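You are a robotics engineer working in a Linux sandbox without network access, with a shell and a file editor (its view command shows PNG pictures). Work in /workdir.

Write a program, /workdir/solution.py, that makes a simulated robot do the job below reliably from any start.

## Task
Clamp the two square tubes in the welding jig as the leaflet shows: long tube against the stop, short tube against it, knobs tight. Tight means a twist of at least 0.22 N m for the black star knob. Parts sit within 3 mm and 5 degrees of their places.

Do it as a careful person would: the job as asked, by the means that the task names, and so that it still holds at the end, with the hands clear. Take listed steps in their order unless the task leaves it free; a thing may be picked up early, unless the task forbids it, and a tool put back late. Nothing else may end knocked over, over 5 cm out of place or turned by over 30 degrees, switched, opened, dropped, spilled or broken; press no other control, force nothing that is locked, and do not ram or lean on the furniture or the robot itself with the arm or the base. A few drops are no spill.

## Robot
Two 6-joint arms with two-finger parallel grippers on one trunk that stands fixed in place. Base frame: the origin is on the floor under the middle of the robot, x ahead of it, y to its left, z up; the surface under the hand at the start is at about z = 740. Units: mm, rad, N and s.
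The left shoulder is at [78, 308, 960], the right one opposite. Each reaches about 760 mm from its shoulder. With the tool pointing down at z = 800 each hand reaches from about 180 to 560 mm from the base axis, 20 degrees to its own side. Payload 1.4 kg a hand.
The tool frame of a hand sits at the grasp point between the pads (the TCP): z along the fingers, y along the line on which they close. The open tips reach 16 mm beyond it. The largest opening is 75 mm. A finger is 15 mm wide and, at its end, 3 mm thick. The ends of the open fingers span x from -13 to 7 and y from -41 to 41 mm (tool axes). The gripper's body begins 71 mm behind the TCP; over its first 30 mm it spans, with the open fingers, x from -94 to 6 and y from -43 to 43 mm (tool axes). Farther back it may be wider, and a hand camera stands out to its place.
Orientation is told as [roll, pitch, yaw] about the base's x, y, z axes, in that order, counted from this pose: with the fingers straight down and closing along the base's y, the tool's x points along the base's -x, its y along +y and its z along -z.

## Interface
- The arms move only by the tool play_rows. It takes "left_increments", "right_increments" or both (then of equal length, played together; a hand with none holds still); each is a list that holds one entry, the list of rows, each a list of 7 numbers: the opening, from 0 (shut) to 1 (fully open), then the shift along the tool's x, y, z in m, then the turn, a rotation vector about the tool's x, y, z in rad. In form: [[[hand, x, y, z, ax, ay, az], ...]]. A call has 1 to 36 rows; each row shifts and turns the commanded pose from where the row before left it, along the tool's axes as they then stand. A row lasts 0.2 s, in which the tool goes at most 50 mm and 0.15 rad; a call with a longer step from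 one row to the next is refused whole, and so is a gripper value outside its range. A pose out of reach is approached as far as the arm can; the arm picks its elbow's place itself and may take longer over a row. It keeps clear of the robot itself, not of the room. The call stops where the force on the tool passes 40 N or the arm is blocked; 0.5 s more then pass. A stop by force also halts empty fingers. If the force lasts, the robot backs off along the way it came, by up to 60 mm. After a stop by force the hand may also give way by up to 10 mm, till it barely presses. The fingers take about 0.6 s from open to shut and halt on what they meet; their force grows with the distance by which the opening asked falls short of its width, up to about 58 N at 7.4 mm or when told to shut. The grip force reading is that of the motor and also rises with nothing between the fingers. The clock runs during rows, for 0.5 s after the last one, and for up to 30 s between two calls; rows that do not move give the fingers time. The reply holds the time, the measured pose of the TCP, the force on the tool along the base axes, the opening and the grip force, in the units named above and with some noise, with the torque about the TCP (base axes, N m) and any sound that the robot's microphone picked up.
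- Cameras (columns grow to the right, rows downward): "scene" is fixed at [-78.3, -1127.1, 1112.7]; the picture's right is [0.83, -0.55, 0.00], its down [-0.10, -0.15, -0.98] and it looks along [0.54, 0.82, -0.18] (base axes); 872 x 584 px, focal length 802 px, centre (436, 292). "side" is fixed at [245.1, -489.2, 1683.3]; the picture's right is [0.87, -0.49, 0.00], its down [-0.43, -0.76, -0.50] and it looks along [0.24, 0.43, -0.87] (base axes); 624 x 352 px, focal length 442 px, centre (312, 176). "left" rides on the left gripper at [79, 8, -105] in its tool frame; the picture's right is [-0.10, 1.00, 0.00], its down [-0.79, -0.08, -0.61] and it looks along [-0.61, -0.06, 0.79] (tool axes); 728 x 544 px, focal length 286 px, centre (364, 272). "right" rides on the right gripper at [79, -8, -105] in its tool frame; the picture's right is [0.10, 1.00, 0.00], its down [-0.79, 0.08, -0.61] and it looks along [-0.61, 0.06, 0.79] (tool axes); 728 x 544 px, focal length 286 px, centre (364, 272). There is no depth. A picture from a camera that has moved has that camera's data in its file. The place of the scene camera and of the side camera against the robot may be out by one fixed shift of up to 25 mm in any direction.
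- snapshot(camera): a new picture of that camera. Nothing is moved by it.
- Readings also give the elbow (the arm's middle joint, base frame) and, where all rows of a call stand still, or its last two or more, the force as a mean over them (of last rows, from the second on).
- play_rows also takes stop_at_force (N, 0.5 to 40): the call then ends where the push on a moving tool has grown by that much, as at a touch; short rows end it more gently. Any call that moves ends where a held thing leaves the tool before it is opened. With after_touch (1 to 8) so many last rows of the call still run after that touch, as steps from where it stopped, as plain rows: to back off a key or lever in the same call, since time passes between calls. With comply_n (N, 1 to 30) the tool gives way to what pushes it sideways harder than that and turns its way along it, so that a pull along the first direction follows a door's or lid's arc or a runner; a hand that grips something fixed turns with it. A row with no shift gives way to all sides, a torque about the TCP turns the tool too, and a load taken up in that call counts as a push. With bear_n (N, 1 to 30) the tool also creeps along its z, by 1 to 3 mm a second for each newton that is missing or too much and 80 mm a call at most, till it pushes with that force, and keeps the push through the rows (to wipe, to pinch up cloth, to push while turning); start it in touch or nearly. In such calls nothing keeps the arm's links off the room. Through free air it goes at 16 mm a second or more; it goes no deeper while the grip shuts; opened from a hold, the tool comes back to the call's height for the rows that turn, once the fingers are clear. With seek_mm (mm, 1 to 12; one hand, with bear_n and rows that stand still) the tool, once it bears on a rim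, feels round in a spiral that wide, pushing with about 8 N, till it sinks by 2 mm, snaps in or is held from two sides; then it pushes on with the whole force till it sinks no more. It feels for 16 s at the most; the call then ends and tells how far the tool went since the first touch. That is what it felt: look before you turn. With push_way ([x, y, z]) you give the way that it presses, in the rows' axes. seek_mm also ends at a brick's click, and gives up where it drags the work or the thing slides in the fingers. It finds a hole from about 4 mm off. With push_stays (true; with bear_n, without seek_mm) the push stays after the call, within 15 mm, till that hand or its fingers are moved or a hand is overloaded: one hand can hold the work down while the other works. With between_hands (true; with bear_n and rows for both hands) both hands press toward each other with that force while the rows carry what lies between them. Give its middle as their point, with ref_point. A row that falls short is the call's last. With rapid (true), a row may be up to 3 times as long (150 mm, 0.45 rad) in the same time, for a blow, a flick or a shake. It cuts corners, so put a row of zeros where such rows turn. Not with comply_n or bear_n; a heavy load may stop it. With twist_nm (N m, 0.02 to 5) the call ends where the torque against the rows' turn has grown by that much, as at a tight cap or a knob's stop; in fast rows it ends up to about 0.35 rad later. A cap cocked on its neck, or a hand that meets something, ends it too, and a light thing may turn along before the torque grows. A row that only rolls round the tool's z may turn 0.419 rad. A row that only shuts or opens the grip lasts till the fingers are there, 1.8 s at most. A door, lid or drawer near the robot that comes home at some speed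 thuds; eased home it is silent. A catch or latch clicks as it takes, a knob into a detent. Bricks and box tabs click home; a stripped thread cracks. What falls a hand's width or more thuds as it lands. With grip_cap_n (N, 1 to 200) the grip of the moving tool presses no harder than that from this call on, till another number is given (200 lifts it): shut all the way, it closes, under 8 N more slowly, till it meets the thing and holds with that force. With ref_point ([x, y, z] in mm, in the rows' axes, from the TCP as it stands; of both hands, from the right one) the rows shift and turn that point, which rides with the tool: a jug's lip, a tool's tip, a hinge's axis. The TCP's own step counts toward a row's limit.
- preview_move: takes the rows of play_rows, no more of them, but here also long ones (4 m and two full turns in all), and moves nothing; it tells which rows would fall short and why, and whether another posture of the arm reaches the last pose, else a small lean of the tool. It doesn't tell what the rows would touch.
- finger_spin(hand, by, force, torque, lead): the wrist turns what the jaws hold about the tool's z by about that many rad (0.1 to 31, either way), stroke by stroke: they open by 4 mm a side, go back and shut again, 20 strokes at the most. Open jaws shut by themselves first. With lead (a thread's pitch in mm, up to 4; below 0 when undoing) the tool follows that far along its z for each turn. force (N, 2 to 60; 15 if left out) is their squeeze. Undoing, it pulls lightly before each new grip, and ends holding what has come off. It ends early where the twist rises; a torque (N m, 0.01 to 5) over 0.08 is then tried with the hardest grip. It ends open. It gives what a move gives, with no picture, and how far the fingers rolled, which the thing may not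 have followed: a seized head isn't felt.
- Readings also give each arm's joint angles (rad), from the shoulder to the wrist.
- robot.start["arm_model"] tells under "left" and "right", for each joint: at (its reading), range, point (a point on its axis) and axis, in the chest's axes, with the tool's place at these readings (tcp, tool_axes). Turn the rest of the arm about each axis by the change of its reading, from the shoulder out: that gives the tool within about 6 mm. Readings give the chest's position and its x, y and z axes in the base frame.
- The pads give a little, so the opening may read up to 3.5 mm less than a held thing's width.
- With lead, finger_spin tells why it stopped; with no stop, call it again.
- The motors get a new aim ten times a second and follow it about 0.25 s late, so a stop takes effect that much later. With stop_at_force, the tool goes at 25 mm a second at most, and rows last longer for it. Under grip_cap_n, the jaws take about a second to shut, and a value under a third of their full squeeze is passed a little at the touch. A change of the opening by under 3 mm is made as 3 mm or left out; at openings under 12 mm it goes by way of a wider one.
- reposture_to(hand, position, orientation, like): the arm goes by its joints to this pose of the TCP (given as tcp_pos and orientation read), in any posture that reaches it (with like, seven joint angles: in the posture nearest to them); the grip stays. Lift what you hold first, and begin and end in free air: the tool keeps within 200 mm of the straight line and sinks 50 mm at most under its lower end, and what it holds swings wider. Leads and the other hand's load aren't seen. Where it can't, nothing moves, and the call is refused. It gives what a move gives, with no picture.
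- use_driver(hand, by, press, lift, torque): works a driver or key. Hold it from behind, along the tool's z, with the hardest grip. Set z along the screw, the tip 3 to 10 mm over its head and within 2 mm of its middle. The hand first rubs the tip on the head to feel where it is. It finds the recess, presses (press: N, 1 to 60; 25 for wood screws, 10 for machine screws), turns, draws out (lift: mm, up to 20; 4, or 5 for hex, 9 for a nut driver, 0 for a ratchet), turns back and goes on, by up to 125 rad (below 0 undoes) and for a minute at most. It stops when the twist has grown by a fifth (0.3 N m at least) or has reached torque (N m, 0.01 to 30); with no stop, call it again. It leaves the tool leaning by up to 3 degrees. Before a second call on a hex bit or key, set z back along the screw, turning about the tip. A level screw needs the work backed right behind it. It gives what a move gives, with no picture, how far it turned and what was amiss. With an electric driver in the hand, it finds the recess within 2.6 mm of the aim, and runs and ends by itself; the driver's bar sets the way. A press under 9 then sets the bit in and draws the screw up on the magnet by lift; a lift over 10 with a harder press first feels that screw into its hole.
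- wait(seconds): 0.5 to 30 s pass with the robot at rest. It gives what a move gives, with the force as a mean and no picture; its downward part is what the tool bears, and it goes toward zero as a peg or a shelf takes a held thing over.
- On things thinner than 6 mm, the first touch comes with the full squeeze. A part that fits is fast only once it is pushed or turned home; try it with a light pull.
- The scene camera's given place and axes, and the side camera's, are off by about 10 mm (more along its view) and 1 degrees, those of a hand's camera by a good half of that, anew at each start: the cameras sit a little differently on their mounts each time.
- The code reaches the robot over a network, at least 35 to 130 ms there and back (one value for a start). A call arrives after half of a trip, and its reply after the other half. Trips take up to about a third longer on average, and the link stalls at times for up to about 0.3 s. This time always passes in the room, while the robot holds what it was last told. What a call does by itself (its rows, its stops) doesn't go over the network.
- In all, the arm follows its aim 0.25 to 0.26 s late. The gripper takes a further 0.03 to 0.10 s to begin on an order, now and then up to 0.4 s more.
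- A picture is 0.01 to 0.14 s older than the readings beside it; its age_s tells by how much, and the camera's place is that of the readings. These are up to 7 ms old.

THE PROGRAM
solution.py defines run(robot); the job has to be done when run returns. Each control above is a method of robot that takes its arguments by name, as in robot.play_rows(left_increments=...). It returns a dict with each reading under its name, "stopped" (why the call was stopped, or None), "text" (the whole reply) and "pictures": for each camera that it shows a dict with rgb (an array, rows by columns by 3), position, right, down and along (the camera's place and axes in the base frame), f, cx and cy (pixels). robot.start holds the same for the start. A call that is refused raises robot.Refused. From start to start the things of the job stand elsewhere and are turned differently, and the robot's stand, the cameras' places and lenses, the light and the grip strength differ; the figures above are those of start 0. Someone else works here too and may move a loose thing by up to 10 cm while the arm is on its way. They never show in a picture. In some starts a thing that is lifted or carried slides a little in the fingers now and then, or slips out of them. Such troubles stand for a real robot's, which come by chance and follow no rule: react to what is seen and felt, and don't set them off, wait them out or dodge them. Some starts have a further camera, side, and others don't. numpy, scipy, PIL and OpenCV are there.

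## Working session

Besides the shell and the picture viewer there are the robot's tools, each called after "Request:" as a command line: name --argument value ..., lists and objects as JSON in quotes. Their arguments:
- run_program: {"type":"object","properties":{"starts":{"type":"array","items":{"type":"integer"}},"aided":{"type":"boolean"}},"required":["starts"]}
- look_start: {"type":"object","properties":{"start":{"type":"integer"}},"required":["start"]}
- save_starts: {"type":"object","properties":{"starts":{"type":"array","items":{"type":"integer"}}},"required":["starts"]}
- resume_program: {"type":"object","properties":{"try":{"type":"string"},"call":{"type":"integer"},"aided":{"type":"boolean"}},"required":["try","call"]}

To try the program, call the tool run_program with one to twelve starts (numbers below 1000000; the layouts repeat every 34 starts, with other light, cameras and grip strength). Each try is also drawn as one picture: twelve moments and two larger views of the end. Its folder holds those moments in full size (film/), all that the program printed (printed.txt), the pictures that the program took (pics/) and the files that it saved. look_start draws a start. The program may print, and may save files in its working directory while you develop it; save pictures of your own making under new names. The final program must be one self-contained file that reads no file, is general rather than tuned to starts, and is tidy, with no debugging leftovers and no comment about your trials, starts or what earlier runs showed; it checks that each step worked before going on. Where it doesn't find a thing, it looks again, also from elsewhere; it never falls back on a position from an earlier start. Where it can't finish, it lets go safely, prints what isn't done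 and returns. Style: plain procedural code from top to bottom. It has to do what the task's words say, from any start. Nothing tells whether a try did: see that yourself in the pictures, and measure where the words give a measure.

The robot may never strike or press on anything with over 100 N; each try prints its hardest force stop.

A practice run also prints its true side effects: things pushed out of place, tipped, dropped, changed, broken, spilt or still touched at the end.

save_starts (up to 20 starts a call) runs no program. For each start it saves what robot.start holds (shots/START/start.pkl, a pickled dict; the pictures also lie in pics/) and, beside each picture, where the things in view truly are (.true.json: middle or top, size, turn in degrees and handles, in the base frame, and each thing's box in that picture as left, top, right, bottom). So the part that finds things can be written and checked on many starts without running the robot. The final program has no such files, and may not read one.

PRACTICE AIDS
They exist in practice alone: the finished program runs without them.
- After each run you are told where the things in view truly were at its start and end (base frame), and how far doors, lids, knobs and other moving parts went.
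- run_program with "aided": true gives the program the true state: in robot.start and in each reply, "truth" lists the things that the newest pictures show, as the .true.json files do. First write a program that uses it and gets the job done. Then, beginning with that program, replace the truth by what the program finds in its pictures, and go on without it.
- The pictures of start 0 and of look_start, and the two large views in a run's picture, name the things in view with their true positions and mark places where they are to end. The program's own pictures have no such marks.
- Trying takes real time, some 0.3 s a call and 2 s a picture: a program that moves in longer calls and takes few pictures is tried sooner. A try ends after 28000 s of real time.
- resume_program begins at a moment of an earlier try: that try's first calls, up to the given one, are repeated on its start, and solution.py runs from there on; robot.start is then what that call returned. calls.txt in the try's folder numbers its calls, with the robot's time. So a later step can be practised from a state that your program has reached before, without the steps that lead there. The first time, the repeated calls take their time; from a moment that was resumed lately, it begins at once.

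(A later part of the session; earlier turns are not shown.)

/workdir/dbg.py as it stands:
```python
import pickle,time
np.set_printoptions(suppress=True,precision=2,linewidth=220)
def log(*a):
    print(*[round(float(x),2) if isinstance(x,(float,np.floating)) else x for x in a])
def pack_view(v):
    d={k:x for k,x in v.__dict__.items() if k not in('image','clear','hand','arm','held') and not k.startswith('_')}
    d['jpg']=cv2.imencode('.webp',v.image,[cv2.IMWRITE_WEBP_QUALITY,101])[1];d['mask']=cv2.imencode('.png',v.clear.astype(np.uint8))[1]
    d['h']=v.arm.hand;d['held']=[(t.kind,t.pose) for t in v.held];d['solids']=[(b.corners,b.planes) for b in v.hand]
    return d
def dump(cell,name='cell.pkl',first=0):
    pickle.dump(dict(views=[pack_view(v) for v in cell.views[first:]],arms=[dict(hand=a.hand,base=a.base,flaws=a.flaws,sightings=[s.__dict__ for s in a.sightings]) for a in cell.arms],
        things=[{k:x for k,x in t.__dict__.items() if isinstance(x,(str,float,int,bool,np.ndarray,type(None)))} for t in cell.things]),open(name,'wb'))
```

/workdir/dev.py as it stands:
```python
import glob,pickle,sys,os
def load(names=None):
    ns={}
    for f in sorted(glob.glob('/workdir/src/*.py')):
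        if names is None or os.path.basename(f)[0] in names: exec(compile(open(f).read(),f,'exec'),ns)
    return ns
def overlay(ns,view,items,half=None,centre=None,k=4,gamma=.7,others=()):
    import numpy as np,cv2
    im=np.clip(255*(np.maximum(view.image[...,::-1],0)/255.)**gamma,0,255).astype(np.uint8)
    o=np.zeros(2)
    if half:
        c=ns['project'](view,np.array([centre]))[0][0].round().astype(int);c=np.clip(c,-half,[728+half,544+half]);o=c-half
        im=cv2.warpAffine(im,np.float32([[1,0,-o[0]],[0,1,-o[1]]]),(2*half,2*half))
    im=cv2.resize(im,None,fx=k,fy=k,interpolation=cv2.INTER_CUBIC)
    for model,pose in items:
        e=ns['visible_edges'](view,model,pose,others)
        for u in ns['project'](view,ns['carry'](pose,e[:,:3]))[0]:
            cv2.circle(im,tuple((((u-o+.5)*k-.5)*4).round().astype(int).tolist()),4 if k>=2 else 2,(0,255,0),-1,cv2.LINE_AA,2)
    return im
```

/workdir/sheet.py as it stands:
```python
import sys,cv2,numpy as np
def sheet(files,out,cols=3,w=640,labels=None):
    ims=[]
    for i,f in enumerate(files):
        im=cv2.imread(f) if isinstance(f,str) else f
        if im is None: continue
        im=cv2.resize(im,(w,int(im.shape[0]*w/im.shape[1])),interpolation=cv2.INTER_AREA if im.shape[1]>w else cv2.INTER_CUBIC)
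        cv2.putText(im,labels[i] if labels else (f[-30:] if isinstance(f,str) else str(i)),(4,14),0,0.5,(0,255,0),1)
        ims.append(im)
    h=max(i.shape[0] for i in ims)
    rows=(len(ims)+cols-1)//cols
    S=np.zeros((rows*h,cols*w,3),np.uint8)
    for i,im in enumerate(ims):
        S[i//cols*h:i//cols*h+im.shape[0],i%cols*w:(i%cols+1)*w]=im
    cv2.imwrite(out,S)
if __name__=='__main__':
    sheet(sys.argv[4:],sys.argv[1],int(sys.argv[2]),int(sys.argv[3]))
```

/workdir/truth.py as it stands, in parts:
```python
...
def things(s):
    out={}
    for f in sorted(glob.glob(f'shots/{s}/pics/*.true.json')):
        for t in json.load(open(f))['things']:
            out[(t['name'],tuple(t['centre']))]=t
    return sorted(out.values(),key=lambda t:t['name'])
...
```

Request:
run_program --starts '[38,39,40,50,58,62,66,19]'

```text
start 38: the program ran to its end; ended at 132 s after 109 calls; force stops 0; side effects: none; picture: runs/009_start38/film.png
truly, at the start (base frame, mm): fixture plate middle [490.0, 80.0, 781.0], turned -90.0 degrees; blue tube cradle middle [269.0, 280.0, 760.0], turned 166.0 degrees; blue tube cradle middle [357.0, 451.0, 757.0], turned 7.0 degrees; blue tube cradle middle [470.0, 380.0, 762.0], turned -90.0 degrees; blue tube cradle middle [470.0, 300.0, 762.0], turned -90.0 degrees; orange end stop middle [705.0, 338.0, 765.0], turned -2.0 degrees; long square tube middle [609.0, -234.0, 768.0], turned -119.0 degrees; short square tube middle [498.0, -239.0, 770.0], turned 94.0 degrees; red clamp bridge middle [440.0, -214.0, 778.0], turned -92.0 degrees; black star knob middle [349.0, -158.0, 772.0], turned 113.0 degrees; black star knob middle [397.0, -377.0, 757.0], turned 177.0 degrees; locator rack middle [470.0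, 340.0, 749.0], turned -90.0 degrees; tube board middle [460.0, -214.0, 749.0], turned -92.0 degrees
truly, at the end (base frame, mm): fixture plate middle [490.0, 80.0, 781.0], turned -90.0 degrees; blue tube cradle middle [269.0, 280.0, 760.0], turned 166.0 degrees; blue tube cradle middle [357.0, 451.0, 757.0], turned 7.0 degrees; blue tube cradle middle [470.0, 380.0, 762.0], turned -90.0 degrees; blue tube cradle middle [470.0, 300.0, 762.0], turned -90.0 degrees; orange end stop middle [705.0, 338.0, 765.0], turned -2.0 degrees; long square tube middle [609.0, -234.0, 768.0], turned -119.0 degrees; short square tube middle [498.0, -239.0, 770.0], turned 94.0 degrees; red clamp bridge middle [440.0, -214.0, 778.0], turned -92.0 degrees; black star knob middle [349.0, -158.0, 772.0], turned 113.0 degrees; black star knob middle [397.0, -377.0, 757.0], turned 177.0 degrees; tube board middle [460.0, -214.0, 749.0], turned -92.0 degrees; locator rack middle [470.0, 340.0, 749.0], turned -90.0 degrees
plate left 0.93 460 [25.85  3.12 -1.39]
gauge left 0.94 384 [ 2.19  0.04 -0.11]
gauge left 0.91 491 [-0.62  1.55 -0.64]
gauge left 0.95 471 [-0.43  0.2   0.14]
gauge left 0.94 514 [-1.33 -1.86 -0.45]
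gauge left 0.7 489 [ 0.51 -0.03  0.09]
gauge left 0.94 513 [ 1.37  0.17 -0.62]
gauge left 0.94 498 [-1.7  -0.27  0.22]
gauge left 0.92 394 [1.95 0.43 0.79]
gauge left 0.93 472 [0.91 0.74 0.8 ]
gauge left 0.27 465 [  2.09  -0.96 -24.04]
gauge left 0.95 460 [-0.12 -0.09  0.77]
gauge left 0.92 389 [0.47 1.31 0.27]
gauge left 0.92 476 [-0.83 -1.   -1.18]
gauge left 0.92 393 [-0.39 -0.17 -0.67]
flaws 1.06 [ 8.09 23.28 -3.07] [ 0.05 -0.39 -2.   -0.27 -0.16 -0.41 -1.36  1.84  0.04  0.04  0.37  0.6  -0.08 -0.01 -0.02 -0.02 -0.06 -0.06] [2.35 1.05 0.88] [ 0.27 -0.61 -0.1 ]
n 15
plate right 0.79 516 [ -7.32  -4.08 -12.82]
gauge right 0.84 492 [ -0.1   -1.39 -10.63]
gauge right 0.83 500 [ 4.16  1.35 -2.87]
gauge right 0.8 486 [-0.59  2.53 -1.91]
gauge right 0.87 439 [-2.92  1.83 -1.39]
gauge right 0.84 457 [ 0.74 -1.    0.59]
gauge right 0.86 468 [ 0.12  0.67 -0.25]
gauge right 0.86 455 [ 0.47 -0.13 -0.48]
gauge right 0.87 495 [ 0.05 -1.83 -3.29]
gauge right 0.85 497 [-0.21  0.18 -1.37]
gauge right 0.58 472 [ 0.23  0.01 -0.67]
gauge right 0.81 470 [-1.37  0.17 -0.91]
gauge right 0.83 491 [-0.82  0.61  0.47]
gauge right 0.88 490 [-0.54 -0.24 -0.01]
flaws 0.95 [-15.08  10.15  -3.83] [ 0.26 -0.93 -1.25  0.4  -0.46  0.41 -0.48  1.58  0.04  0.06  0.22  0.76 -0.06 -0.03 -0.01 -0.01 -0.05 -0.06] [ 6.94 -3.43 -6.28] [-0.31 -0.34  0.03]
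n 41
t 132.3

start 39: the program ran to its end; ended at 124 s after 109 calls; force stops 0; side effects: none; picture: runs/009_start39/film.png
truly, at the start (base frame, mm): fixture plate middle [540.0, 130.0, 781.0], turned -90.0 degrees; blue tube cradle middle [453.0, 509.0, 751.0], turned -74.0 degrees; blue tube cradle middle [366.0, 500.0, 760.0], turned -130.0 degrees; blue tube cradle middle [520.0, 430.0, 762.0], turned -90.0 degrees; blue tube cradle middle [520.0, 350.0, 762.0], turned -90.0 degrees; orange end stop middle [687.0, 431.0, 751.0], turned 92.0 degrees; long square tube middle [682.0, -144.0, 764.0], turned 67.0 degrees; short square tube middle [559.0, -158.0, 770.0], turned -89.0 degrees; red clamp bridge middle [494.0, -158.0, 778.0], turned -89.0 degrees; black star knob middle [432.0, -56.0, 772.0], turned -48.0 degrees; black star knob middle [389.0, -191.0, 772.0], turned 11.0 degrees; locator rack middle [520.0, 390.0, 749.0], turned -90.0 degrees; tube board middle [514.0, -158.0, 749.0], turned -89.0 degrees
truly, at the end (base frame, mm): fixture plate middle [540.0, 130.0, 781.0], turned -90.0 degrees; blue tube cradle middle [453.0, 509.0, 751.0], turned -74.0 degrees; blue tube cradle middle [366.0, 500.0, 760.0], turned -130.0 degrees; blue tube cradle middle [520.0, 430.0, 762.0], turned -90.0 degrees; blue tube cradle middle [520.0, 350.0, 762.0], turned -90.0 degrees; orange end stop middle [687.0, 431.0, 751.0], turned 92.0 degrees; long square tube middle [682.0, -144.0, 764.0], turned 67.0 degrees; short square tube middle [559.0, -158.0, 770.0], turned -89.0 degrees; red clamp bridge middle [494.0, -158.0, 778.0], turned -89.0 degrees; black star knob middle [432.0, -56.0, 772.0], turned -48.0 degrees; black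 star knob middle [389.0, -191.0, 772.0], turned 11.0 degrees; tube board middle [514.0, -158.0, 749.0], turned -89.0 degrees; locator rack middle [520.0, 390.0, 749.0], turned -90.0 degrees; leaflet middle [912.0, 173.0, 873.0], turned -90.0 degrees
plate left 0.57 450 [ 68.42 -13.72  -6.75]
plate left 0.84 512 [ 0.35 49.67 -9.55]
plate left 0.84 490 [ 4.17  0.8  -4.53]
gauge left 0.83 508 [-1.26  1.14 -5.67]
gauge left 0.67 489 [  1.84 -38.67  -1.1 ]
gauge left 0.64 489 [-14.36  -1.77  15.28]
gauge left 0.87 504 [-1.09 14.67 26.71]
gauge left 0.9 428 [ 4.33 13.27 10.32]
gauge left 0.63 476 [-20.81  -7.39   1.3 ]
gauge left 0.56 468 [-13.69   4.64  -4.58]
gauge left 0.66 415 [-16.1   14.86 -24.55]
gauge left 0.66 431 [-19.08  -2.02  -8.18]
gauge left 0.9 376 [-5.18 29.76  5.72]
gauge left 0.92 376 [-17.47  13.11  -6.58]
gauge left 0.89 461 [-8.75  7.74 -1.12]
gauge left 0.72 347 [-0.85 -3.12 -9.7 ]
flaws 5.13 [ -7.32  13.65 -16.78] [-1.51  0.64  0.07  5.96 -8.49  2.65  2.91 -0.83 -0.05  0.1   0.94  0.58  0.13 -0.1   0.06 -0.07 -0.19 -0.05] [  2.39  -1.63 -23.78] [-0.04 -0.04  0.09]
n 16
plate right 0.93 506 [ 4.53  5.63 -6.92]
gauge right 0.93 497 [-4.06  3.66 -8.76]
gauge right 0.95 503 [ 3.55 -1.79  4.08]
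gauge right 0.94 508 [ 0.6   1.11 -0.09]
gauge right 0.94 479 [ 0.28 -0.86 -1.34]
gauge right 0.95 419 [ 2.39 -1.69  0.07]
gauge right 0.95 481 [-0.13  2.18  0.19]
gauge right 0.96 512 [1.39 1.24 0.31]
gauge right 0.95 496 [-0.03 -0.2   1.23]
gauge right 0.96 465 [-1.46  2.38  0.54]
gauge right 0.95 497 [-0.2  -0.12  0.2 ]
gauge right 0.95 467 [-0.21  0.32 -1.04]
gauge right 0.96 404 [ 0.66 -0.48 -0.04]
flaws 0.83 [  0.59 -10.73   1.6 ] [-0.29 -0.98 -0.57  1.03 -0.61 -0.19  1.99 -0.16  0.02  0.04  0.22  1.11 -0.08 -0.02  0.03 -0.02 -0.05 -0.05] [ 0.96 -5.38 -4.25] [-0.18 -0.07  0.17]
n 41
t 123.5

start 40: the program ran to its end; ended at 131 s after 109 calls; force stops 0; side effects: none; picture: runs/009_start40/film.png
truly, at the start (base frame, mm): fixture plate middle [540.0, 80.0, 781.0], turned -90.0 degrees; blue tube cradle middle [440.0, 380.0, 762.0], turned -90.0 degrees; blue tube cradle middle [471.0, 460.0, 751.0], turned -60.0 degrees; blue tube cradle middle [520.0, 380.0, 762.0], turned -90.0 degrees; blue tube cradle middle [520.0, 300.0, 762.0], turned -90.0 degrees; orange end stop middle [688.0, 393.0, 751.0], turned 88.0 degrees; long square tube middle [681.0, -229.0, 765.0], turned -26.0 degrees; short square tube middle [547.0, -225.0, 770.0], turned -94.0 degrees; red clamp bridge middle [494.0, -223.0, 778.0], turned -88.0 degrees; black star knob middle [428.0, -119.0, 772.0], turned 23.0 degrees; black star knob middle [392.0, -314.0, 772.0], turned 22.0 degrees; locator rack middle [520.0, 340.0, 749.0], turned -90.0 degrees; tube board middle [502.0, -222.0, 749.0], turned -94.0 degrees
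truly, at the end (base frame, mm): fixture plate middle [540.0, 80.0, 781.0], turned -90.0 degrees; blue tube cradle middle [440.0, 380.0, 762.0], turned -90.0 degrees; blue tube cradle middle [471.0, 460.0, 751.0], turned -60.0 degrees; blue tube cradle middle [520.0, 380.0, 762.0], turned -90.0 degrees; blue tube cradle middle [520.0, 300.0, 762.0], turned -90.0 degrees; orange end stop middle [688.0, 393.0, 751.0], turned 88.0 degrees; long square tube middle [681.0, -229.0, 765.0], turned -26.0 degrees; short square tube middle [547.0, -225.0, 770.0], turned -94.0 degrees; red clamp bridge middle [494.0, -223.0, 778.0], turned -88.0 degrees; black star knob middle [428.0, -119.0, 772.0], turned 23.0 degrees; black star knob middle [392.0, -314.0, 772.0], turned 22.0 degrees; tube board middle [502.0, -222.0, 749.0], turned -94.0 degrees; locator rack middle [520.0, 340.0, 749.0], turned -90.0 degrees
plate left 0.87 421 [77.92 -3.26  0.18]
plate left 0.85 496 [-1.25 -2.65  0.48]
gauge left 0.9 425 [1.72 4.91 0.84]
gauge left 0.86 509 [-1.07 -4.46  1.88]
gauge left 0.88 490 [-3.08 -1.96 -0.6 ]
gauge left 0.88 470 [-1.65 -2.5  -1.22]
gauge left 0.4 431 [ 4.14 -4.25 -1.5 ]
gauge left 0.84 434 [ 0.18 -1.97  1.15]
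gauge left 0.88 453 [ 0.75  1.03 -0.17]
gauge left 0.89 425 [1.14 0.57 0.66]
gauge left 0.87 478 [0.72 0.86 0.83]
gauge left 0.83 417 [-0.66 -0.9  -0.44]
gauge left 0.54 391 [ 1.19  0.17 -3.01]
gauge left 0.88 438 [-0.85 -1.89  0.6 ]
gauge left 0.84 403 [-0.52 -0.82  0.01]
gauge left 0.89 506 [-0.36  0.57  0.1 ]
flaws 0.92 [-0.68 -6.63 -1.5 ] [-0.16 -1.27  0.16  0.55  0.   -0.52  0.09 -0.41  0.05  0.03  0.29  0.61 -0.05 -0.01  0.01 -0.03 -0.05 -0.04] [-3.72 -4.29  4.96] [ 0.78 -0.12  0.14]
n 16
plate right 0.89 509 [ 3.16 26.42  9.98]
gauge right 0.91 492 [-4.35  0.59  8.65]
gauge right 0.9 506 [-3.33  1.03  2.73]
gauge right 0.9 468 [ 6.62 -2.08  2.43]
gauge right 0.91 421 [-0.44 -0.24  0.25]
gauge right 0.92 463 [-0.63  0.01 -0.56]
gauge right 0.88 429 [-0.67  0.34 -0.41]
gauge right 0.89 505 [-0.37  0.11 -0.63]
gauge right 0.91 483 [0.5  2.21 1.1 ]
gauge right 0.92 481 [-0.53 -0.61 -1.37]
gauge right 0.9 436 [-0.84  0.14 -0.24]
gauge right 0.9 466 [ 0.23 -0.77 -0.81]
gauge right 0.89 481 [ 0.33 -0.36 -0.36]
flaws 0.83 [ 3.83 30.6   0.8 ] [-0.19 -0.82 -1.67  0.98 -0.47  2.45  0.41  1.56  0.02  0.05  0.42  0.7  -0.1  -0.01  0.01 -0.   -0.04 -0.04] [-1.4   6.56  0.41] [-0.48  0.28 -0.26]
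n 41
t 131.1

start 50: the program ran to its end; ended at 128 s after 107 calls; force stops 0; side effects: none; picture: runs/009_start50/film.png
truly, at the start (base frame, mm): fixture plate middle [440.0, 130.0, 781.0], turned -90.0 degrees; blue tube cradle middle [625.0, 442.0, 760.0], turned -114.0 degrees; blue tube cradle middle [253.0, 477.0, 760.0], turned -139.0 degrees; blue tube cradle middle [420.0, 430.0, 762.0], turned -90.0 degrees; blue tube cradle middle [420.0, 350.0, 762.0], turned -90.0 degrees; orange end stop middle [500.0, 390.0, 767.0], turned -90.0 degrees; long square tube middle [524.0, -177.0, 770.0], turned -92.0 degrees; short square tube middle [459.0, -176.0, 770.0], turned -92.0 degrees; red clamp bridge middle [410.0, -182.0, 778.0], turned 93.0 degrees; black star knob middle [233.0, -131.0, 754.0], turned -43.0 degrees; black star knob middle [297.0, -308.0, 755.0], turned 168.0 degrees; tube board middle [414.0, -174.0, 749.0], turned -92.0 degrees; locator rack middle [420.0, 390.0, 749.0], turned -90.0 degrees
truly, at the end (base frame, mm): fixture plate middle [440.0, 130.0, 781.0], turned -90.0 degrees; blue tube cradle middle [625.0, 442.0, 760.0], turned -114.0 degrees; blue tube cradle middle [253.0, 477.0, 760.0], turned -139.0 degrees; blue tube cradle middle [420.0, 430.0, 762.0], turned -90.0 degrees; blue tube cradle middle [420.0, 350.0, 762.0], turned -90.0 degrees; orange end stop middle [500.0, 390.0, 767.0], turned -90.0 degrees; long square tube middle [524.0, -177.0, 770.0], turned -92.0 degrees; short square tube middle [459.0, -176.0, 770.0], turned -92.0 degrees; red clamp bridge middle [410.0, -182.0, 778.0], turned 93.0 degrees; black star knob middle [233.0, -131.0, 754.0], turned -43.0 degrees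; black star knob middle [297.0, -308.0, 755.0], turned 168.0 degrees; tube board middle [414.0, -174.0, 749.0], turned -92.0 degrees; locator rack middle [420.0, 390.0, 749.0], turned -90.0 degrees; leaflet middle [782.0, 101.0, 873.0], turned -97.0 degrees
plate left 0.9 509 [-33.89  59.77  -8.26]
plate left 0.9 507 [ -3.18   0.79 -10.25]
gauge left 0.91 477 [ 6.43 -1.74 -6.95]
gauge left 0.92 504 [ 0.19  0.6  -0.05]
gauge left 0.93 492 [-0.84 -0.67 -1.26]
gauge left 0.96 508 [-0.13 -0.6   0.25]
gauge left 0.94 404 [-2.65 -0.17 -1.93]
gauge left 0.95 427 [-0.93 -0.24 -0.55]
gauge left 0.95 442 [-1.52  3.05  0.14]
gauge left 0.94 489 [ 0.25 -0.63 -0.74]
gauge left 0.95 468 [ 1.49  1.65 -0.95]
gauge left 0.73 428 [-0.62 -0.41  0.62]
gauge left 0.93 372 [1.17 0.46 0.37]
gauge left 0.92 391 [-1.73  1.42  0.45]
gauge left 0.93 453 [-0.26  0.51  0.06]
flaws 0.94 [-17.76  19.64  -4.12] [-0.43 -0.77 -1.65 -0.78 -0.15 -2.18  1.25  1.91  0.1   0.04  0.54  0.9  -0.11 -0.01  0.01 -0.05 -0.04 -0.04] [-0.31 -2.16 -2.7 ] [-0.18 -0.08 -0.01]
n 15
plate right 0.82 522 [-11.5    2.61 -12.44]
gauge right 0.86 475 [ 4.78  1.73 -4.9 ]
gauge right 0.85 452 [-2.55  7.56  0.06]
gauge right 0.86 500 [-4.44 -5.08 -6.23]
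gauge right 0.84 469 [-2.81  1.51  4.08]
gauge right 0.83 484 [6.22 6.79 4.4 ]
gauge right 0.89 468 [-0.47 -0.8  -3.02]
gauge right 0.86 492 [-2.41 -2.71 -4.82]
gauge right 0.88 514 [3.67 2.14 1.09]
gauge right 0.85 487 [-0.08 -2.09 -2.27]
gauge right 0.85 484 [1.34 0.53 1.5 ]
gauge right 0.81 492 [-0.04 -1.43 -1.49]
gauge right 0.88 508 [ 1.96 -0.03  0.68]
flaws 1.81 [-16.57  16.5    2.21] [ 0.37 -1.15 -0.17  1.46 -0.32  2.42 -1.24  0.84  0.02  0.04  0.37  0.7  -0.07 -0.01  0.01 -0.01 -0.04 -0.05] [ 9.07 -5.46 -5.86] [0.24 0.74 0.12]
n 40
t 127.4

start 58: the program ran to its end; ended at 133 s after 105 calls; force stops 0; side effects: none; picture: runs/009_start58/film.png
truly, at the start (base frame, mm): fixture plate middle [440.0, 180.0, 781.0], turned -90.0 degrees; blue tube cradle middle [334.0, 593.0, 760.0], turned 175.0 degrees; blue tube cradle middle [525.0, 599.0, 760.0], turned 163.0 degrees; blue tube cradle middle [420.0, 480.0, 762.0], turned -90.0 degrees; blue tube cradle middle [420.0, 400.0, 762.0], turned -90.0 degrees; orange end stop middle [500.0, 440.0, 767.0], turned -90.0 degrees; long square tube middle [523.0, -123.0, 770.0], turned -91.0 degrees; short square tube middle [458.0, -122.0, 770.0], turned -91.0 degrees; red clamp bridge middle [393.0, -120.0, 778.0], turned -91.0 degrees; black star knob middle [210.0, -73.0, 754.0], turned -16.0 degrees; black star knob middle [226.0, -135.0, 754.0], turned 59.0 degrees; locator rack middle [420.0, 440.0, 749.0], turned -90.0 degrees; tube board middle [413.0, -120.0, 749.0], turned -91.0 degrees
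truly, at the end (base frame, mm): fixture plate middle [440.0, 180.0, 781.0], turned -90.0 degrees; blue tube cradle middle [334.0, 593.0, 760.0], turned 175.0 degrees; blue tube cradle middle [525.0, 599.0, 760.0], turned 163.0 degrees; blue tube cradle middle [420.0, 480.0, 762.0], turned -90.0 degrees; blue tube cradle middle [420.0, 400.0, 762.0], turned -90.0 degrees; orange end stop middle [500.0, 440.0, 767.0], turned -90.0 degrees; long square tube middle [523.0, -123.0, 770.0], turned -91.0 degrees; short square tube middle [458.0, -122.0, 770.0], turned -91.0 degrees; red clamp bridge middle [393.0, -120.0, 778.0], turned -91.0 degrees; black star knob middle [210.0, -73.0, 754.0], turned -16.0 degrees; black star knob middle [226.0, -135.0, 754.0], turned 59.0 degrees; tube board middle [413.0, -120.0, 749.0], turned -91.0 degrees; locator rack middle [420.0, 440.0, 749.0], turned -90.0 degrees; leaflet middle [794.0, 136.0, 873.0], turned -82.0 degrees
plate left 0.78 504 [-35.41 111.8   -7.41]
plate left 0.75 510 [ -3.12  -3.35 -11.81]
gauge left 0.78 457 [  2.31  -3.62 -14.62]
gauge left 0.83 507 [ 2.07  1.48 -1.85]
gauge left 0.84 433 [-0.94  1.3   0.47]
gauge left 0.83 481 [ 0.56 -0.14  1.7 ]
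gauge left 0.82 428 [ 1.   -0.84  1.44]
gauge left 0.86 392 [-0.27 -0.37  0.15]
gauge left 0.83 475 [-1.92 -1.31  0.05]
gauge left 0.84 522 [-0.62 -0.6   0.28]
gauge left 0.85 443 [-0.39 -1.37 -0.31]
gauge left 0.86 385 [-0.1   0.93 -0.18]
gauge left 0.82 429 [-0.13  1.23 -0.01]
gauge left 0.83 491 [0.56 1.02 1.32]
flaws 0.87 [-23.58  11.09  -0.23] [-0.12 -0.77 -0.62  0.   -0.03 -2.65  1.07  0.71  0.05  0.03  0.4   0.94 -0.08  0.    0.01 -0.01 -0.02 -0.04] [ 0.82 -1.51 -3.64] [-0.51 -0.04  0.02]
n 14
plate right 0.92 484 [ 23.09 -19.56  -9.78]
gauge right 0.9 520 [ 1.67 -0.45 -6.21]
gauge right 0.91 503 [-3.77  0.3  -5.73]
gauge right 0.92 473 [ 0.59 -2.46 -1.13]
gauge right 0.94 509 [-0.55  0.77  0.32]
gauge right 0.93 399 [-2.21 -1.6  -1.95]
gauge right 0.95 477 [ 0.26  0.7  -0.28]
gauge right 0.94 498 [ 1.33 -0.58  0.87]
gauge right 0.95 414 [-0.73  0.08 -1.04]
gauge right 0.93 466 [-0.01 -0.18  0.18]
gauge right 0.94 415 [-0.89  0.4   0.18]
gauge right 0.94 473 [ 0.43 -0.02  0.19]
gauge right 0.95 471 [ 0.52 -0.54 -0.01]
flaws 0.57 [  6.02 -17.2    2.53] [ 0.09 -0.86 -0.11  0.73  0.01 -1.94  1.53 -0.53  0.02  0.05  0.25  0.99 -0.07 -0.01  0.   -0.01 -0.05 -0.04] [-5.95 -0.52 -4.87] [ 0.25 -0.08  0.05]
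n 39
t 133.0

start 62: the program ran to its end; ended at 139 s after 111 calls; force stops 0; side effects: none; picture: runs/009_start62/film.png
truly, at the start (base frame, mm): fixture plate middle [540.0, 30.0, 781.0], turned -90.0 degrees; blue tube cradle middle [438.0, 436.0, 760.0], turned 89.0 degrees; blue tube cradle middle [440.0, 250.0, 762.0], turned -90.0 degrees; blue tube cradle middle [520.0, 330.0, 762.0], turned -90.0 degrees; blue tube cradle middle [520.0, 250.0, 762.0], turned -90.0 degrees; orange end stop middle [792.0, 288.0, 765.0], turned 2.0 degrees; long square tube middle [673.0, -258.0, 765.0], turned 43.0 degrees; short square tube middle [546.0, -261.0, 770.0], turned -90.0 degrees; red clamp bridge middle [481.0, -260.0, 778.0], turned -90.0 degrees; black star knob middle [378.0, -178.0, 772.0], turned -117.0 degrees; black star knob middle [390.0, -356.0, 772.0], turned 38.0 degrees; tube board middle [501.0, -260.0, 749.0], turned -90.0 degrees; locator rack middle [520.0, 290.0, 749.0], turned -90.0 degrees
truly, at the end (base frame, mm): fixture plate middle [540.0, 30.0, 781.0], turned -90.0 degrees; blue tube cradle middle [438.0, 436.0, 760.0], turned 89.0 degrees; blue tube cradle middle [440.0, 250.0, 762.0], turned -90.0 degrees; blue tube cradle middle [520.0, 330.0, 762.0], turned -90.0 degrees; blue tube cradle middle [520.0, 250.0, 762.0], turned -90.0 degrees; orange end stop middle [792.0, 288.0, 765.0], turned 2.0 degrees; long square tube middle [673.0, -258.0, 765.0], turned 43.0 degrees; short square tube middle [546.0, -261.0, 770.0], turned -90.0 degrees; red clamp bridge middle [481.0, -260.0, 778.0], turned -90.0 degrees; black star knob middle [378.0, -178.0, 772.0], turned -117.0 degrees; black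 star knob middle [390.0, -356.0, 772.0], turned 38.0 degrees; tube board middle [501.0, -260.0, 749.0], turned -90.0 degrees; locator rack middle [520.0, 290.0, 749.0], turned -90.0 degrees; leaflet middle [905.0, 21.0, 873.0], turned -82.0 degrees
plate left 0.92 460 [ 81.1  -48.15   5.35]
plate left 0.91 517 [-3.52 -5.56  6.  ]
gauge left 0.92 433 [0.24 6.46 4.88]
gauge left 0.91 476 [-8.15 -1.52  1.58]
gauge left 0.91 447 [-4.02 -0.54 -4.53]
gauge left 0.92 411 [-0.43  0.19 -0.31]
gauge left 0.65 486 [-2.07 -2.21 -0.25]
gauge left 0.89 488 [-0.47  0.19 -0.4 ]
gauge left 0.92 417 [ 0.47 -0.34  0.53]
gauge left 0.92 391 [ 0.03  0.8  -0.32]
gauge left 0.93 393 [-0.19 -0.18  0.05]
gauge left 0.93 449 [-1.95 -0.58  0.09]
gauge left 0.64 355 [0.11 0.96 0.42]
gauge left 0.9 462 [-0.05  0.7  -0.02]
gauge left 0.91 419 [ 0.2  -0.36  0.19]
gauge left 0.92 400 [ 0.13  0.21 -0.5 ]
flaws 0.57 [ 6.57 -5.75 -4.82] [ 0.12 -1.07 -0.01  0.44 -0.3   1.6   0.28 -0.23  0.03  0.04  0.28  0.8  -0.12  0.   -0.01 -0.02 -0.04 -0.05] [-12.27   2.62   2.42] [ 0.13  0.68 -0.1 ]
n 16
plate right 0.94 512 [-13.59   0.15 -13.25]
gauge right 0.94 516 [  2.05  -6.72 -12.71]
gauge right 0.95 453 [-0.85  5.36 -1.59]
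gauge right 0.94 426 [-0.75  0.52 -2.38]
gauge right 0.95 479 [ 1.68  1.26 -0.81]
gauge right 0.95 454 [ 0.9  -0.06 -0.09]
gauge right 0.94 442 [-0.21  0.34 -1.05]
gauge right 0.95 489 [1.42 0.48 0.63]
gauge right 0.94 439 [ 0.05  0.22 -0.32]
gauge right 0.95 440 [0.42 1.12 0.47]
gauge right 0.57 435 [-0.63  1.25 -3.54]
gauge right 0.96 441 [-1.28 -0.03 -0.6 ]
gauge right 0.96 507 [-0.49  0.68 -0.61]
gauge right 0.9 483 [-1.78  1.86 -0.55]
flaws 0.91 [-18.05   3.46  -2.1 ] [-0.01 -1.02 -0.54  0.23 -0.02 -0.72 -0.81  0.54  0.05  0.01  0.4   0.68 -0.08 -0.02  0.01  0.   -0.02 -0.06] [ 5.42  0.19 -1.43] [ 0.38  0.12 -0.04]
n 42
t 139.0

start 66: the program ran to its end; ended at 130 s after 107 calls; force stops 0; side effects: none; picture: runs/009_start66/film.png
truly, at the start (base frame, mm): fixture plate middle [390.0, 180.0, 781.0], turned -90.0 degrees; blue tube cradle middle [398.0, 608.0, 760.0], turned -122.0 degrees; blue tube cradle middle [204.0, 498.0, 760.0], turned 103.0 degrees; blue tube cradle middle [370.0, 480.0, 762.0], turned -90.0 degrees; blue tube cradle middle [370.0, 400.0, 762.0], turned -90.0 degrees; orange end stop middle [576.0, 499.0, 765.0], turned 54.0 degrees; long square tube middle [533.0, -115.0, 752.0], turned -88.0 degrees; short square tube middle [405.0, -115.0, 770.0], turned -90.0 degrees; red clamp bridge middle [340.0, -115.0, 778.0], turned -90.0 degrees; black star knob middle [197.0, -68.0, 754.0], turned -72.0 degrees; black star knob middle [185.0, -137.0, 754.0], turned 81.0 degrees; tube board middle [360.0, -115.0, 749.0], turned -90.0 degrees; locator rack middle [370.0, 440.0, 749.0], turned -90.0 degrees
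truly, at the end (base frame, mm): fixture plate middle [390.0, 180.0, 781.0], turned -90.0 degrees; blue tube cradle middle [398.0, 608.0, 760.0], turned -122.0 degrees; blue tube cradle middle [204.0, 498.0, 760.0], turned 103.0 degrees; blue tube cradle middle [370.0, 480.0, 762.0], turned -90.0 degrees; blue tube cradle middle [370.0, 400.0, 762.0], turned -90.0 degrees; orange end stop middle [576.0, 499.0, 765.0], turned 54.0 degrees; long square tube middle [533.0, -115.0, 752.0], turned -88.0 degrees; short square tube middle [405.0, -115.0, 770.0], turned -90.0 degrees; red clamp bridge middle [340.0, -115.0, 778.0], turned -90.0 degrees; black star knob middle [197.0, -68.0, 754.0], turned -72.0 degrees; black star knob middle [185.0, -137.0, 754.0], turned 81.0 degrees; tube board middle [360.0, -115.0, 749.0], turned -90.0 degrees; locator rack middle [370.0, 440.0, 749.0], turned -90.0 degrees; leaflet middle [754.0, 202.0, 873.0], turned -88.0 degrees
plate left 0.88 507 [-91.93 106.42   0.75]
plate left 0.86 504 [ 3.83  2.73 -2.7 ]
gauge left 0.9 446 [ 2.24  0.27 -4.86]
gauge left 0.93 500 [-4.54 -2.74 -5.37]
gauge left 0.92 381 [-2.02 -1.15 -2.1 ]
gauge left 0.93 454 [ 0.93  0.62 -0.13]
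gauge left 0.93 483 [-2.28 -0.82 -0.06]
gauge left 0.91 432 [0.07 2.31 0.32]
gauge left 0.93 495 [ 0.86 -1.85  0.3 ]
gauge left 0.89 504 [-1.74  0.02 -0.2 ]
gauge left 0.92 484 [ 0.16  0.46 -0.45]
gauge left 0.92 389 [ 0.   -1.28  0.81]
gauge left 0.91 388 [-0.19  0.29  0.01]
gauge left 0.91 481 [-0.38 -0.75  0.04]
flaws 0.88 [-26.01 -12.23  -1.46] [-0.18 -1.51  2.98  0.51  0.21 -2.13  0.67 -2.84  0.07  0.04  0.57  0.66 -0.09 -0.01  0.05 -0.01 -0.01 -0.06] [ 0.84 -1.67  1.78] [-0.51  0.29  0.17]
n 14
plate right 0.96 487 [18.06 -5.05 -3.36]
gauge right 0.95 514 [-0.2  -0.32 -1.66]
gauge right 0.96 491 [ 0.21 -3.78  0.69]
gauge right 0.94 469 [-6.75  0.03 -7.53]
gauge right 0.94 412 [ 1.86  1.61 -0.5 ]
gauge right 0.96 407 [-0.23 -0.18 -1.14]
gauge right 0.96 510 [0.25 1.12 1.72]
gauge right 0.96 446 [-2.17  3.01  0.  ]
gauge right 0.4 424 [  9.44   2.05 -21.21]
gauge right 0.93 435 [ 3.53 -0.32 -0.38]
gauge right 0.95 376 [-0.73 -0.1  -0.39]
gauge right 0.95 450 [-1.25 -0.11  0.98]
gauge right 0.96 484 [ 1.64 -0.88 -0.99]
gauge right 0.92 487 [-1.05  0.89 -0.27]
flaws 1.22 [-1.12 10.78 -1.9 ] [ 0.15 -1.01 -0.79  0.98 -0.72  0.76 -0.42  1.01  0.04  0.07  0.35  0.9  -0.08 -0.03  0.02  0.01 -0.02 -0.06] [-9.83  1.08 -5.44] [-0.44  0.34 -0.05]
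n 40
t 129.7

start 19: the program ran to its end; ended at 128 s after 111 calls; force stops 0; side effects: none; picture: runs/009_start19/film.png
truly, at the start (base frame, mm): fixture plate middle [540.0, 130.0, 781.0], turned -90.0 degrees; blue tube cradle middle [534.0, 531.0, 760.0], turned -134.0 degrees; blue tube cradle middle [383.0, 524.0, 760.0], turned 119.0 degrees; blue tube cradle middle [520.0, 430.0, 762.0], turned -90.0 degrees; blue tube cradle middle [520.0, 350.0, 762.0], turned -90.0 degrees; orange end stop middle [600.0, 390.0, 767.0], turned -90.0 degrees; long square tube middle [620.0, -165.0, 770.0], turned -90.0 degrees; short square tube middle [555.0, -165.0, 770.0], turned -90.0 degrees; red clamp bridge middle [490.0, -165.0, 778.0], turned -90.0 degrees; black star knob middle [342.0, -88.0, 754.0], turned 100.0 degrees; black star knob middle [427.0, -275.0, 772.0], turned -61.0 degrees; locator rack middle [520.0, 390.0, 749.0], turned -90.0 degrees; tube board middle [510.0, -165.0, 749.0], turned -90.0 degrees
truly, at the end (base frame, mm): fixture plate middle [540.0, 130.0, 781.0], turned -90.0 degrees; blue tube cradle middle [534.0, 531.0, 760.0], turned -134.0 degrees; blue tube cradle middle [383.0, 524.0, 760.0], turned 119.0 degrees; blue tube cradle middle [520.0, 430.0, 762.0], turned -90.0 degrees; blue tube cradle middle [520.0, 350.0, 762.0], turned -90.0 degrees; orange end stop middle [600.0, 390.0, 767.0], turned -90.0 degrees; long square tube middle [620.0, -165.0, 770.0], turned -90.0 degrees; short square tube middle [555.0, -165.0, 770.0], turned -90.0 degrees; red clamp bridge middle [490.0, -165.0, 778.0], turned -90.0 degrees; black star knob middle [342.0, -88.0, 754.0], turned 100.0 degrees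; black star knob middle [427.0, -275.0, 772.0], turned -61.0 degrees; tube board middle [510.0, -165.0, 749.0], turned -90.0 degrees; locator rack middle [520.0, 390.0, 749.0], turned -90.0 degrees
plate left 0.32 445 [ 25.8   41.15 -12.53]
plate left 0.24 392 [-24.96  40.9  -12.54]
plate left 0.94 495 [68.83 38.4   4.65]
plate left 0.93 511 [-0.24  0.6   3.76]
gauge left 0.94 512 [-4.67 -3.79 -0.66]
gauge left 0.93 472 [ 2.79  9.   -2.67]
gauge left 0.94 443 [-2.32 -1.51 -0.32]
gauge left 0.94 444 [-1.59 -0.89  0.12]
gauge left 0.94 480 [ 1.24 -1.4   0.25]
gauge left 0.94 448 [-1.33 -2.18 -1.76]
gauge left 0.93 460 [ 0.84 -0.96 -1.66]
gauge left 0.95 425 [0.19 0.48 0.51]
gauge left 0.93 450 [0.47 1.37 0.21]
gauge left 0.94 419 [ 0.93 -0.17  0.28]
gauge left 0.95 436 [1.12 0.54 2.13]
gauge left 0.94 509 [ 1.01  0.53 -0.14]
flaws 0.81 [  1.53 -24.65  -1.7 ] [ 0.03 -0.99  1.51  0.55  0.71  2.69  0.2  -1.39  0.02 -0.05  0.33  0.91 -0.13 -0.01 -0.04 -0.07 -0.04 -0.06] [-0.51  1.87  6.34] [-0.37  0.26 -0.  ]
n 16
plate right 0.94 510 [2.09 4.74 6.54]
gauge right 0.96 506 [ 5.33  7.36 14.11]
gauge right 0.96 500 [ -4.62 -11.74  -3.95]
gauge right 0.96 477 [ 2.5  -2.46 -1.07]
gauge right 0.94 424 [ 1.64 -2.33 -0.58]
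gauge right 0.94 502 [-1.19 -0.05 -1.75]
gauge right 0.96 522 [ 0.25 -0.21 -1.24]
gauge right 0.7 401 [-0.26 -0.3  -0.8 ]
gauge right 0.95 428 [ 0.74 -1.86 -1.24]
gauge right 0.95 417 [0.31 0.92 0.23]
gauge right 0.96 440 [0.17 0.24 0.52]
gauge right 0.96 434 [ 0.9  -0.13  0.08]
gauge right 0.95 399 [-0.26  0.45 -0.26]
gauge right 0.96 396 [0.69 0.49 0.75]
flaws 0.68 [-36.02  39.2   -2.73] [-0.24 -0.64 -5.15  0.09 -0.32  1.03  0.53  5.22  0.03  0.04  0.21  0.86 -0.09 -0.01  0.01 -0.03 -0.03 -0.05] [-7.58  4.01  9.81] [ 0.14  0.12 -0.32]
n 42
t 127.5
```

```bash
cd /workdir; python3 - <<'E'
s=open('dbg.py').read()
s=s.replace("for x in a])\n","for x in a],file=LOGFILE,flush=True)\n").replace("def log(","import sys as _sys\nLOGFILE=_sys.stdout if 'OFFLINE' in globals() else open('log.txt','w')\ndef log(")
open('dbg.py','w').write(s)
s=open('dev.py').read()
s=s.replace("    ns={}\n","    ns={'OFFLINE':1}\n").replace("    return ns\n","    exec(open('/workdir/dbg.py').read(),ns)\n    return ns\n")
s+='''
def loadcell(ns,path):
    import numpy as np,cv2
    R=ns['Record'];d=pickle.load(open(path,'rb'))
    cell=R(arms=[R(hand=a['hand'],base=a['base'],flaws=a['flaws'],sightings=[R(**s) for s in a['sightings']],held=None,width=75,opening=75,sense=np.zeros(6)) for a in d['arms']],things=[R(**t) for t in d['things']],views=[],ground=-26.,random=np.random.default_rng(0))
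    for v in d['views']:
        v=dict(v);im=cv2.imdecode(v.pop('jpg'),1);m=cv2.imdecode(v.pop('mask'),0)>0
        v['held']=[R(kind=k,pose=p,halo=1.5) for k,p in v['held']];v['hand']=[R(corners=c,planes=p) for c,p in v.pop('solids')]
        cell.views.append(R(image=im,clear=m,arm=cell.arms[v['h']=='right'],**v))
    return cell
def recal(ns,cell):
    for v in cell.views:
        v.tool=ns['true_tool'](v.arm,v.joints,v.sense);v.camera=v.tool@ns['camera_mount'](v.arm.hand,v.arm.flaws)
def show(v,g=.7):
    import numpy as np
    return np.clip(255*(v.image[...,::-1]/255.)**g,0,255).astype(np.uint8)
def truth(s):
    import numpy as np
    from truth import things
    T=things(s%34);pl=np.array([t for t in T if 'plate' in t['name']][0]['centre']);pl[2]=766;out=[]
    for t in T:
        n=t['name'];k='long tube' if 'long' in n else 'short tube' if 'short' in n else n.split()[-1]
        if k not in('leaflet','plate') and not any(o[0]==k and np.linalg.norm(o[1]+pl-t['centre'])<6 for o in out):out.append((k,np.array(t['centre'])-pl,t['yaw'],t['tilt']))
    return out
'''
open('dev.py','w').write(s)
E
cat > t7.py <<'E'
from dev import *
from sheet import sheet
ns=load();globals().update(ns)
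ims=[]
for s,idx in((39,(0,4,5,8)),(19,(0,1)),(38,(10,)),(50,(22,24))):
    c=loadcell(ns,f'runs/009_start{s}/cell.pkl')
    ims+=[show(c.views[i],1)[:420] for i in idx]
sheet(ims,'v/a.png',3,560)
E
python3 t7.py
```

```text
(no output)
```

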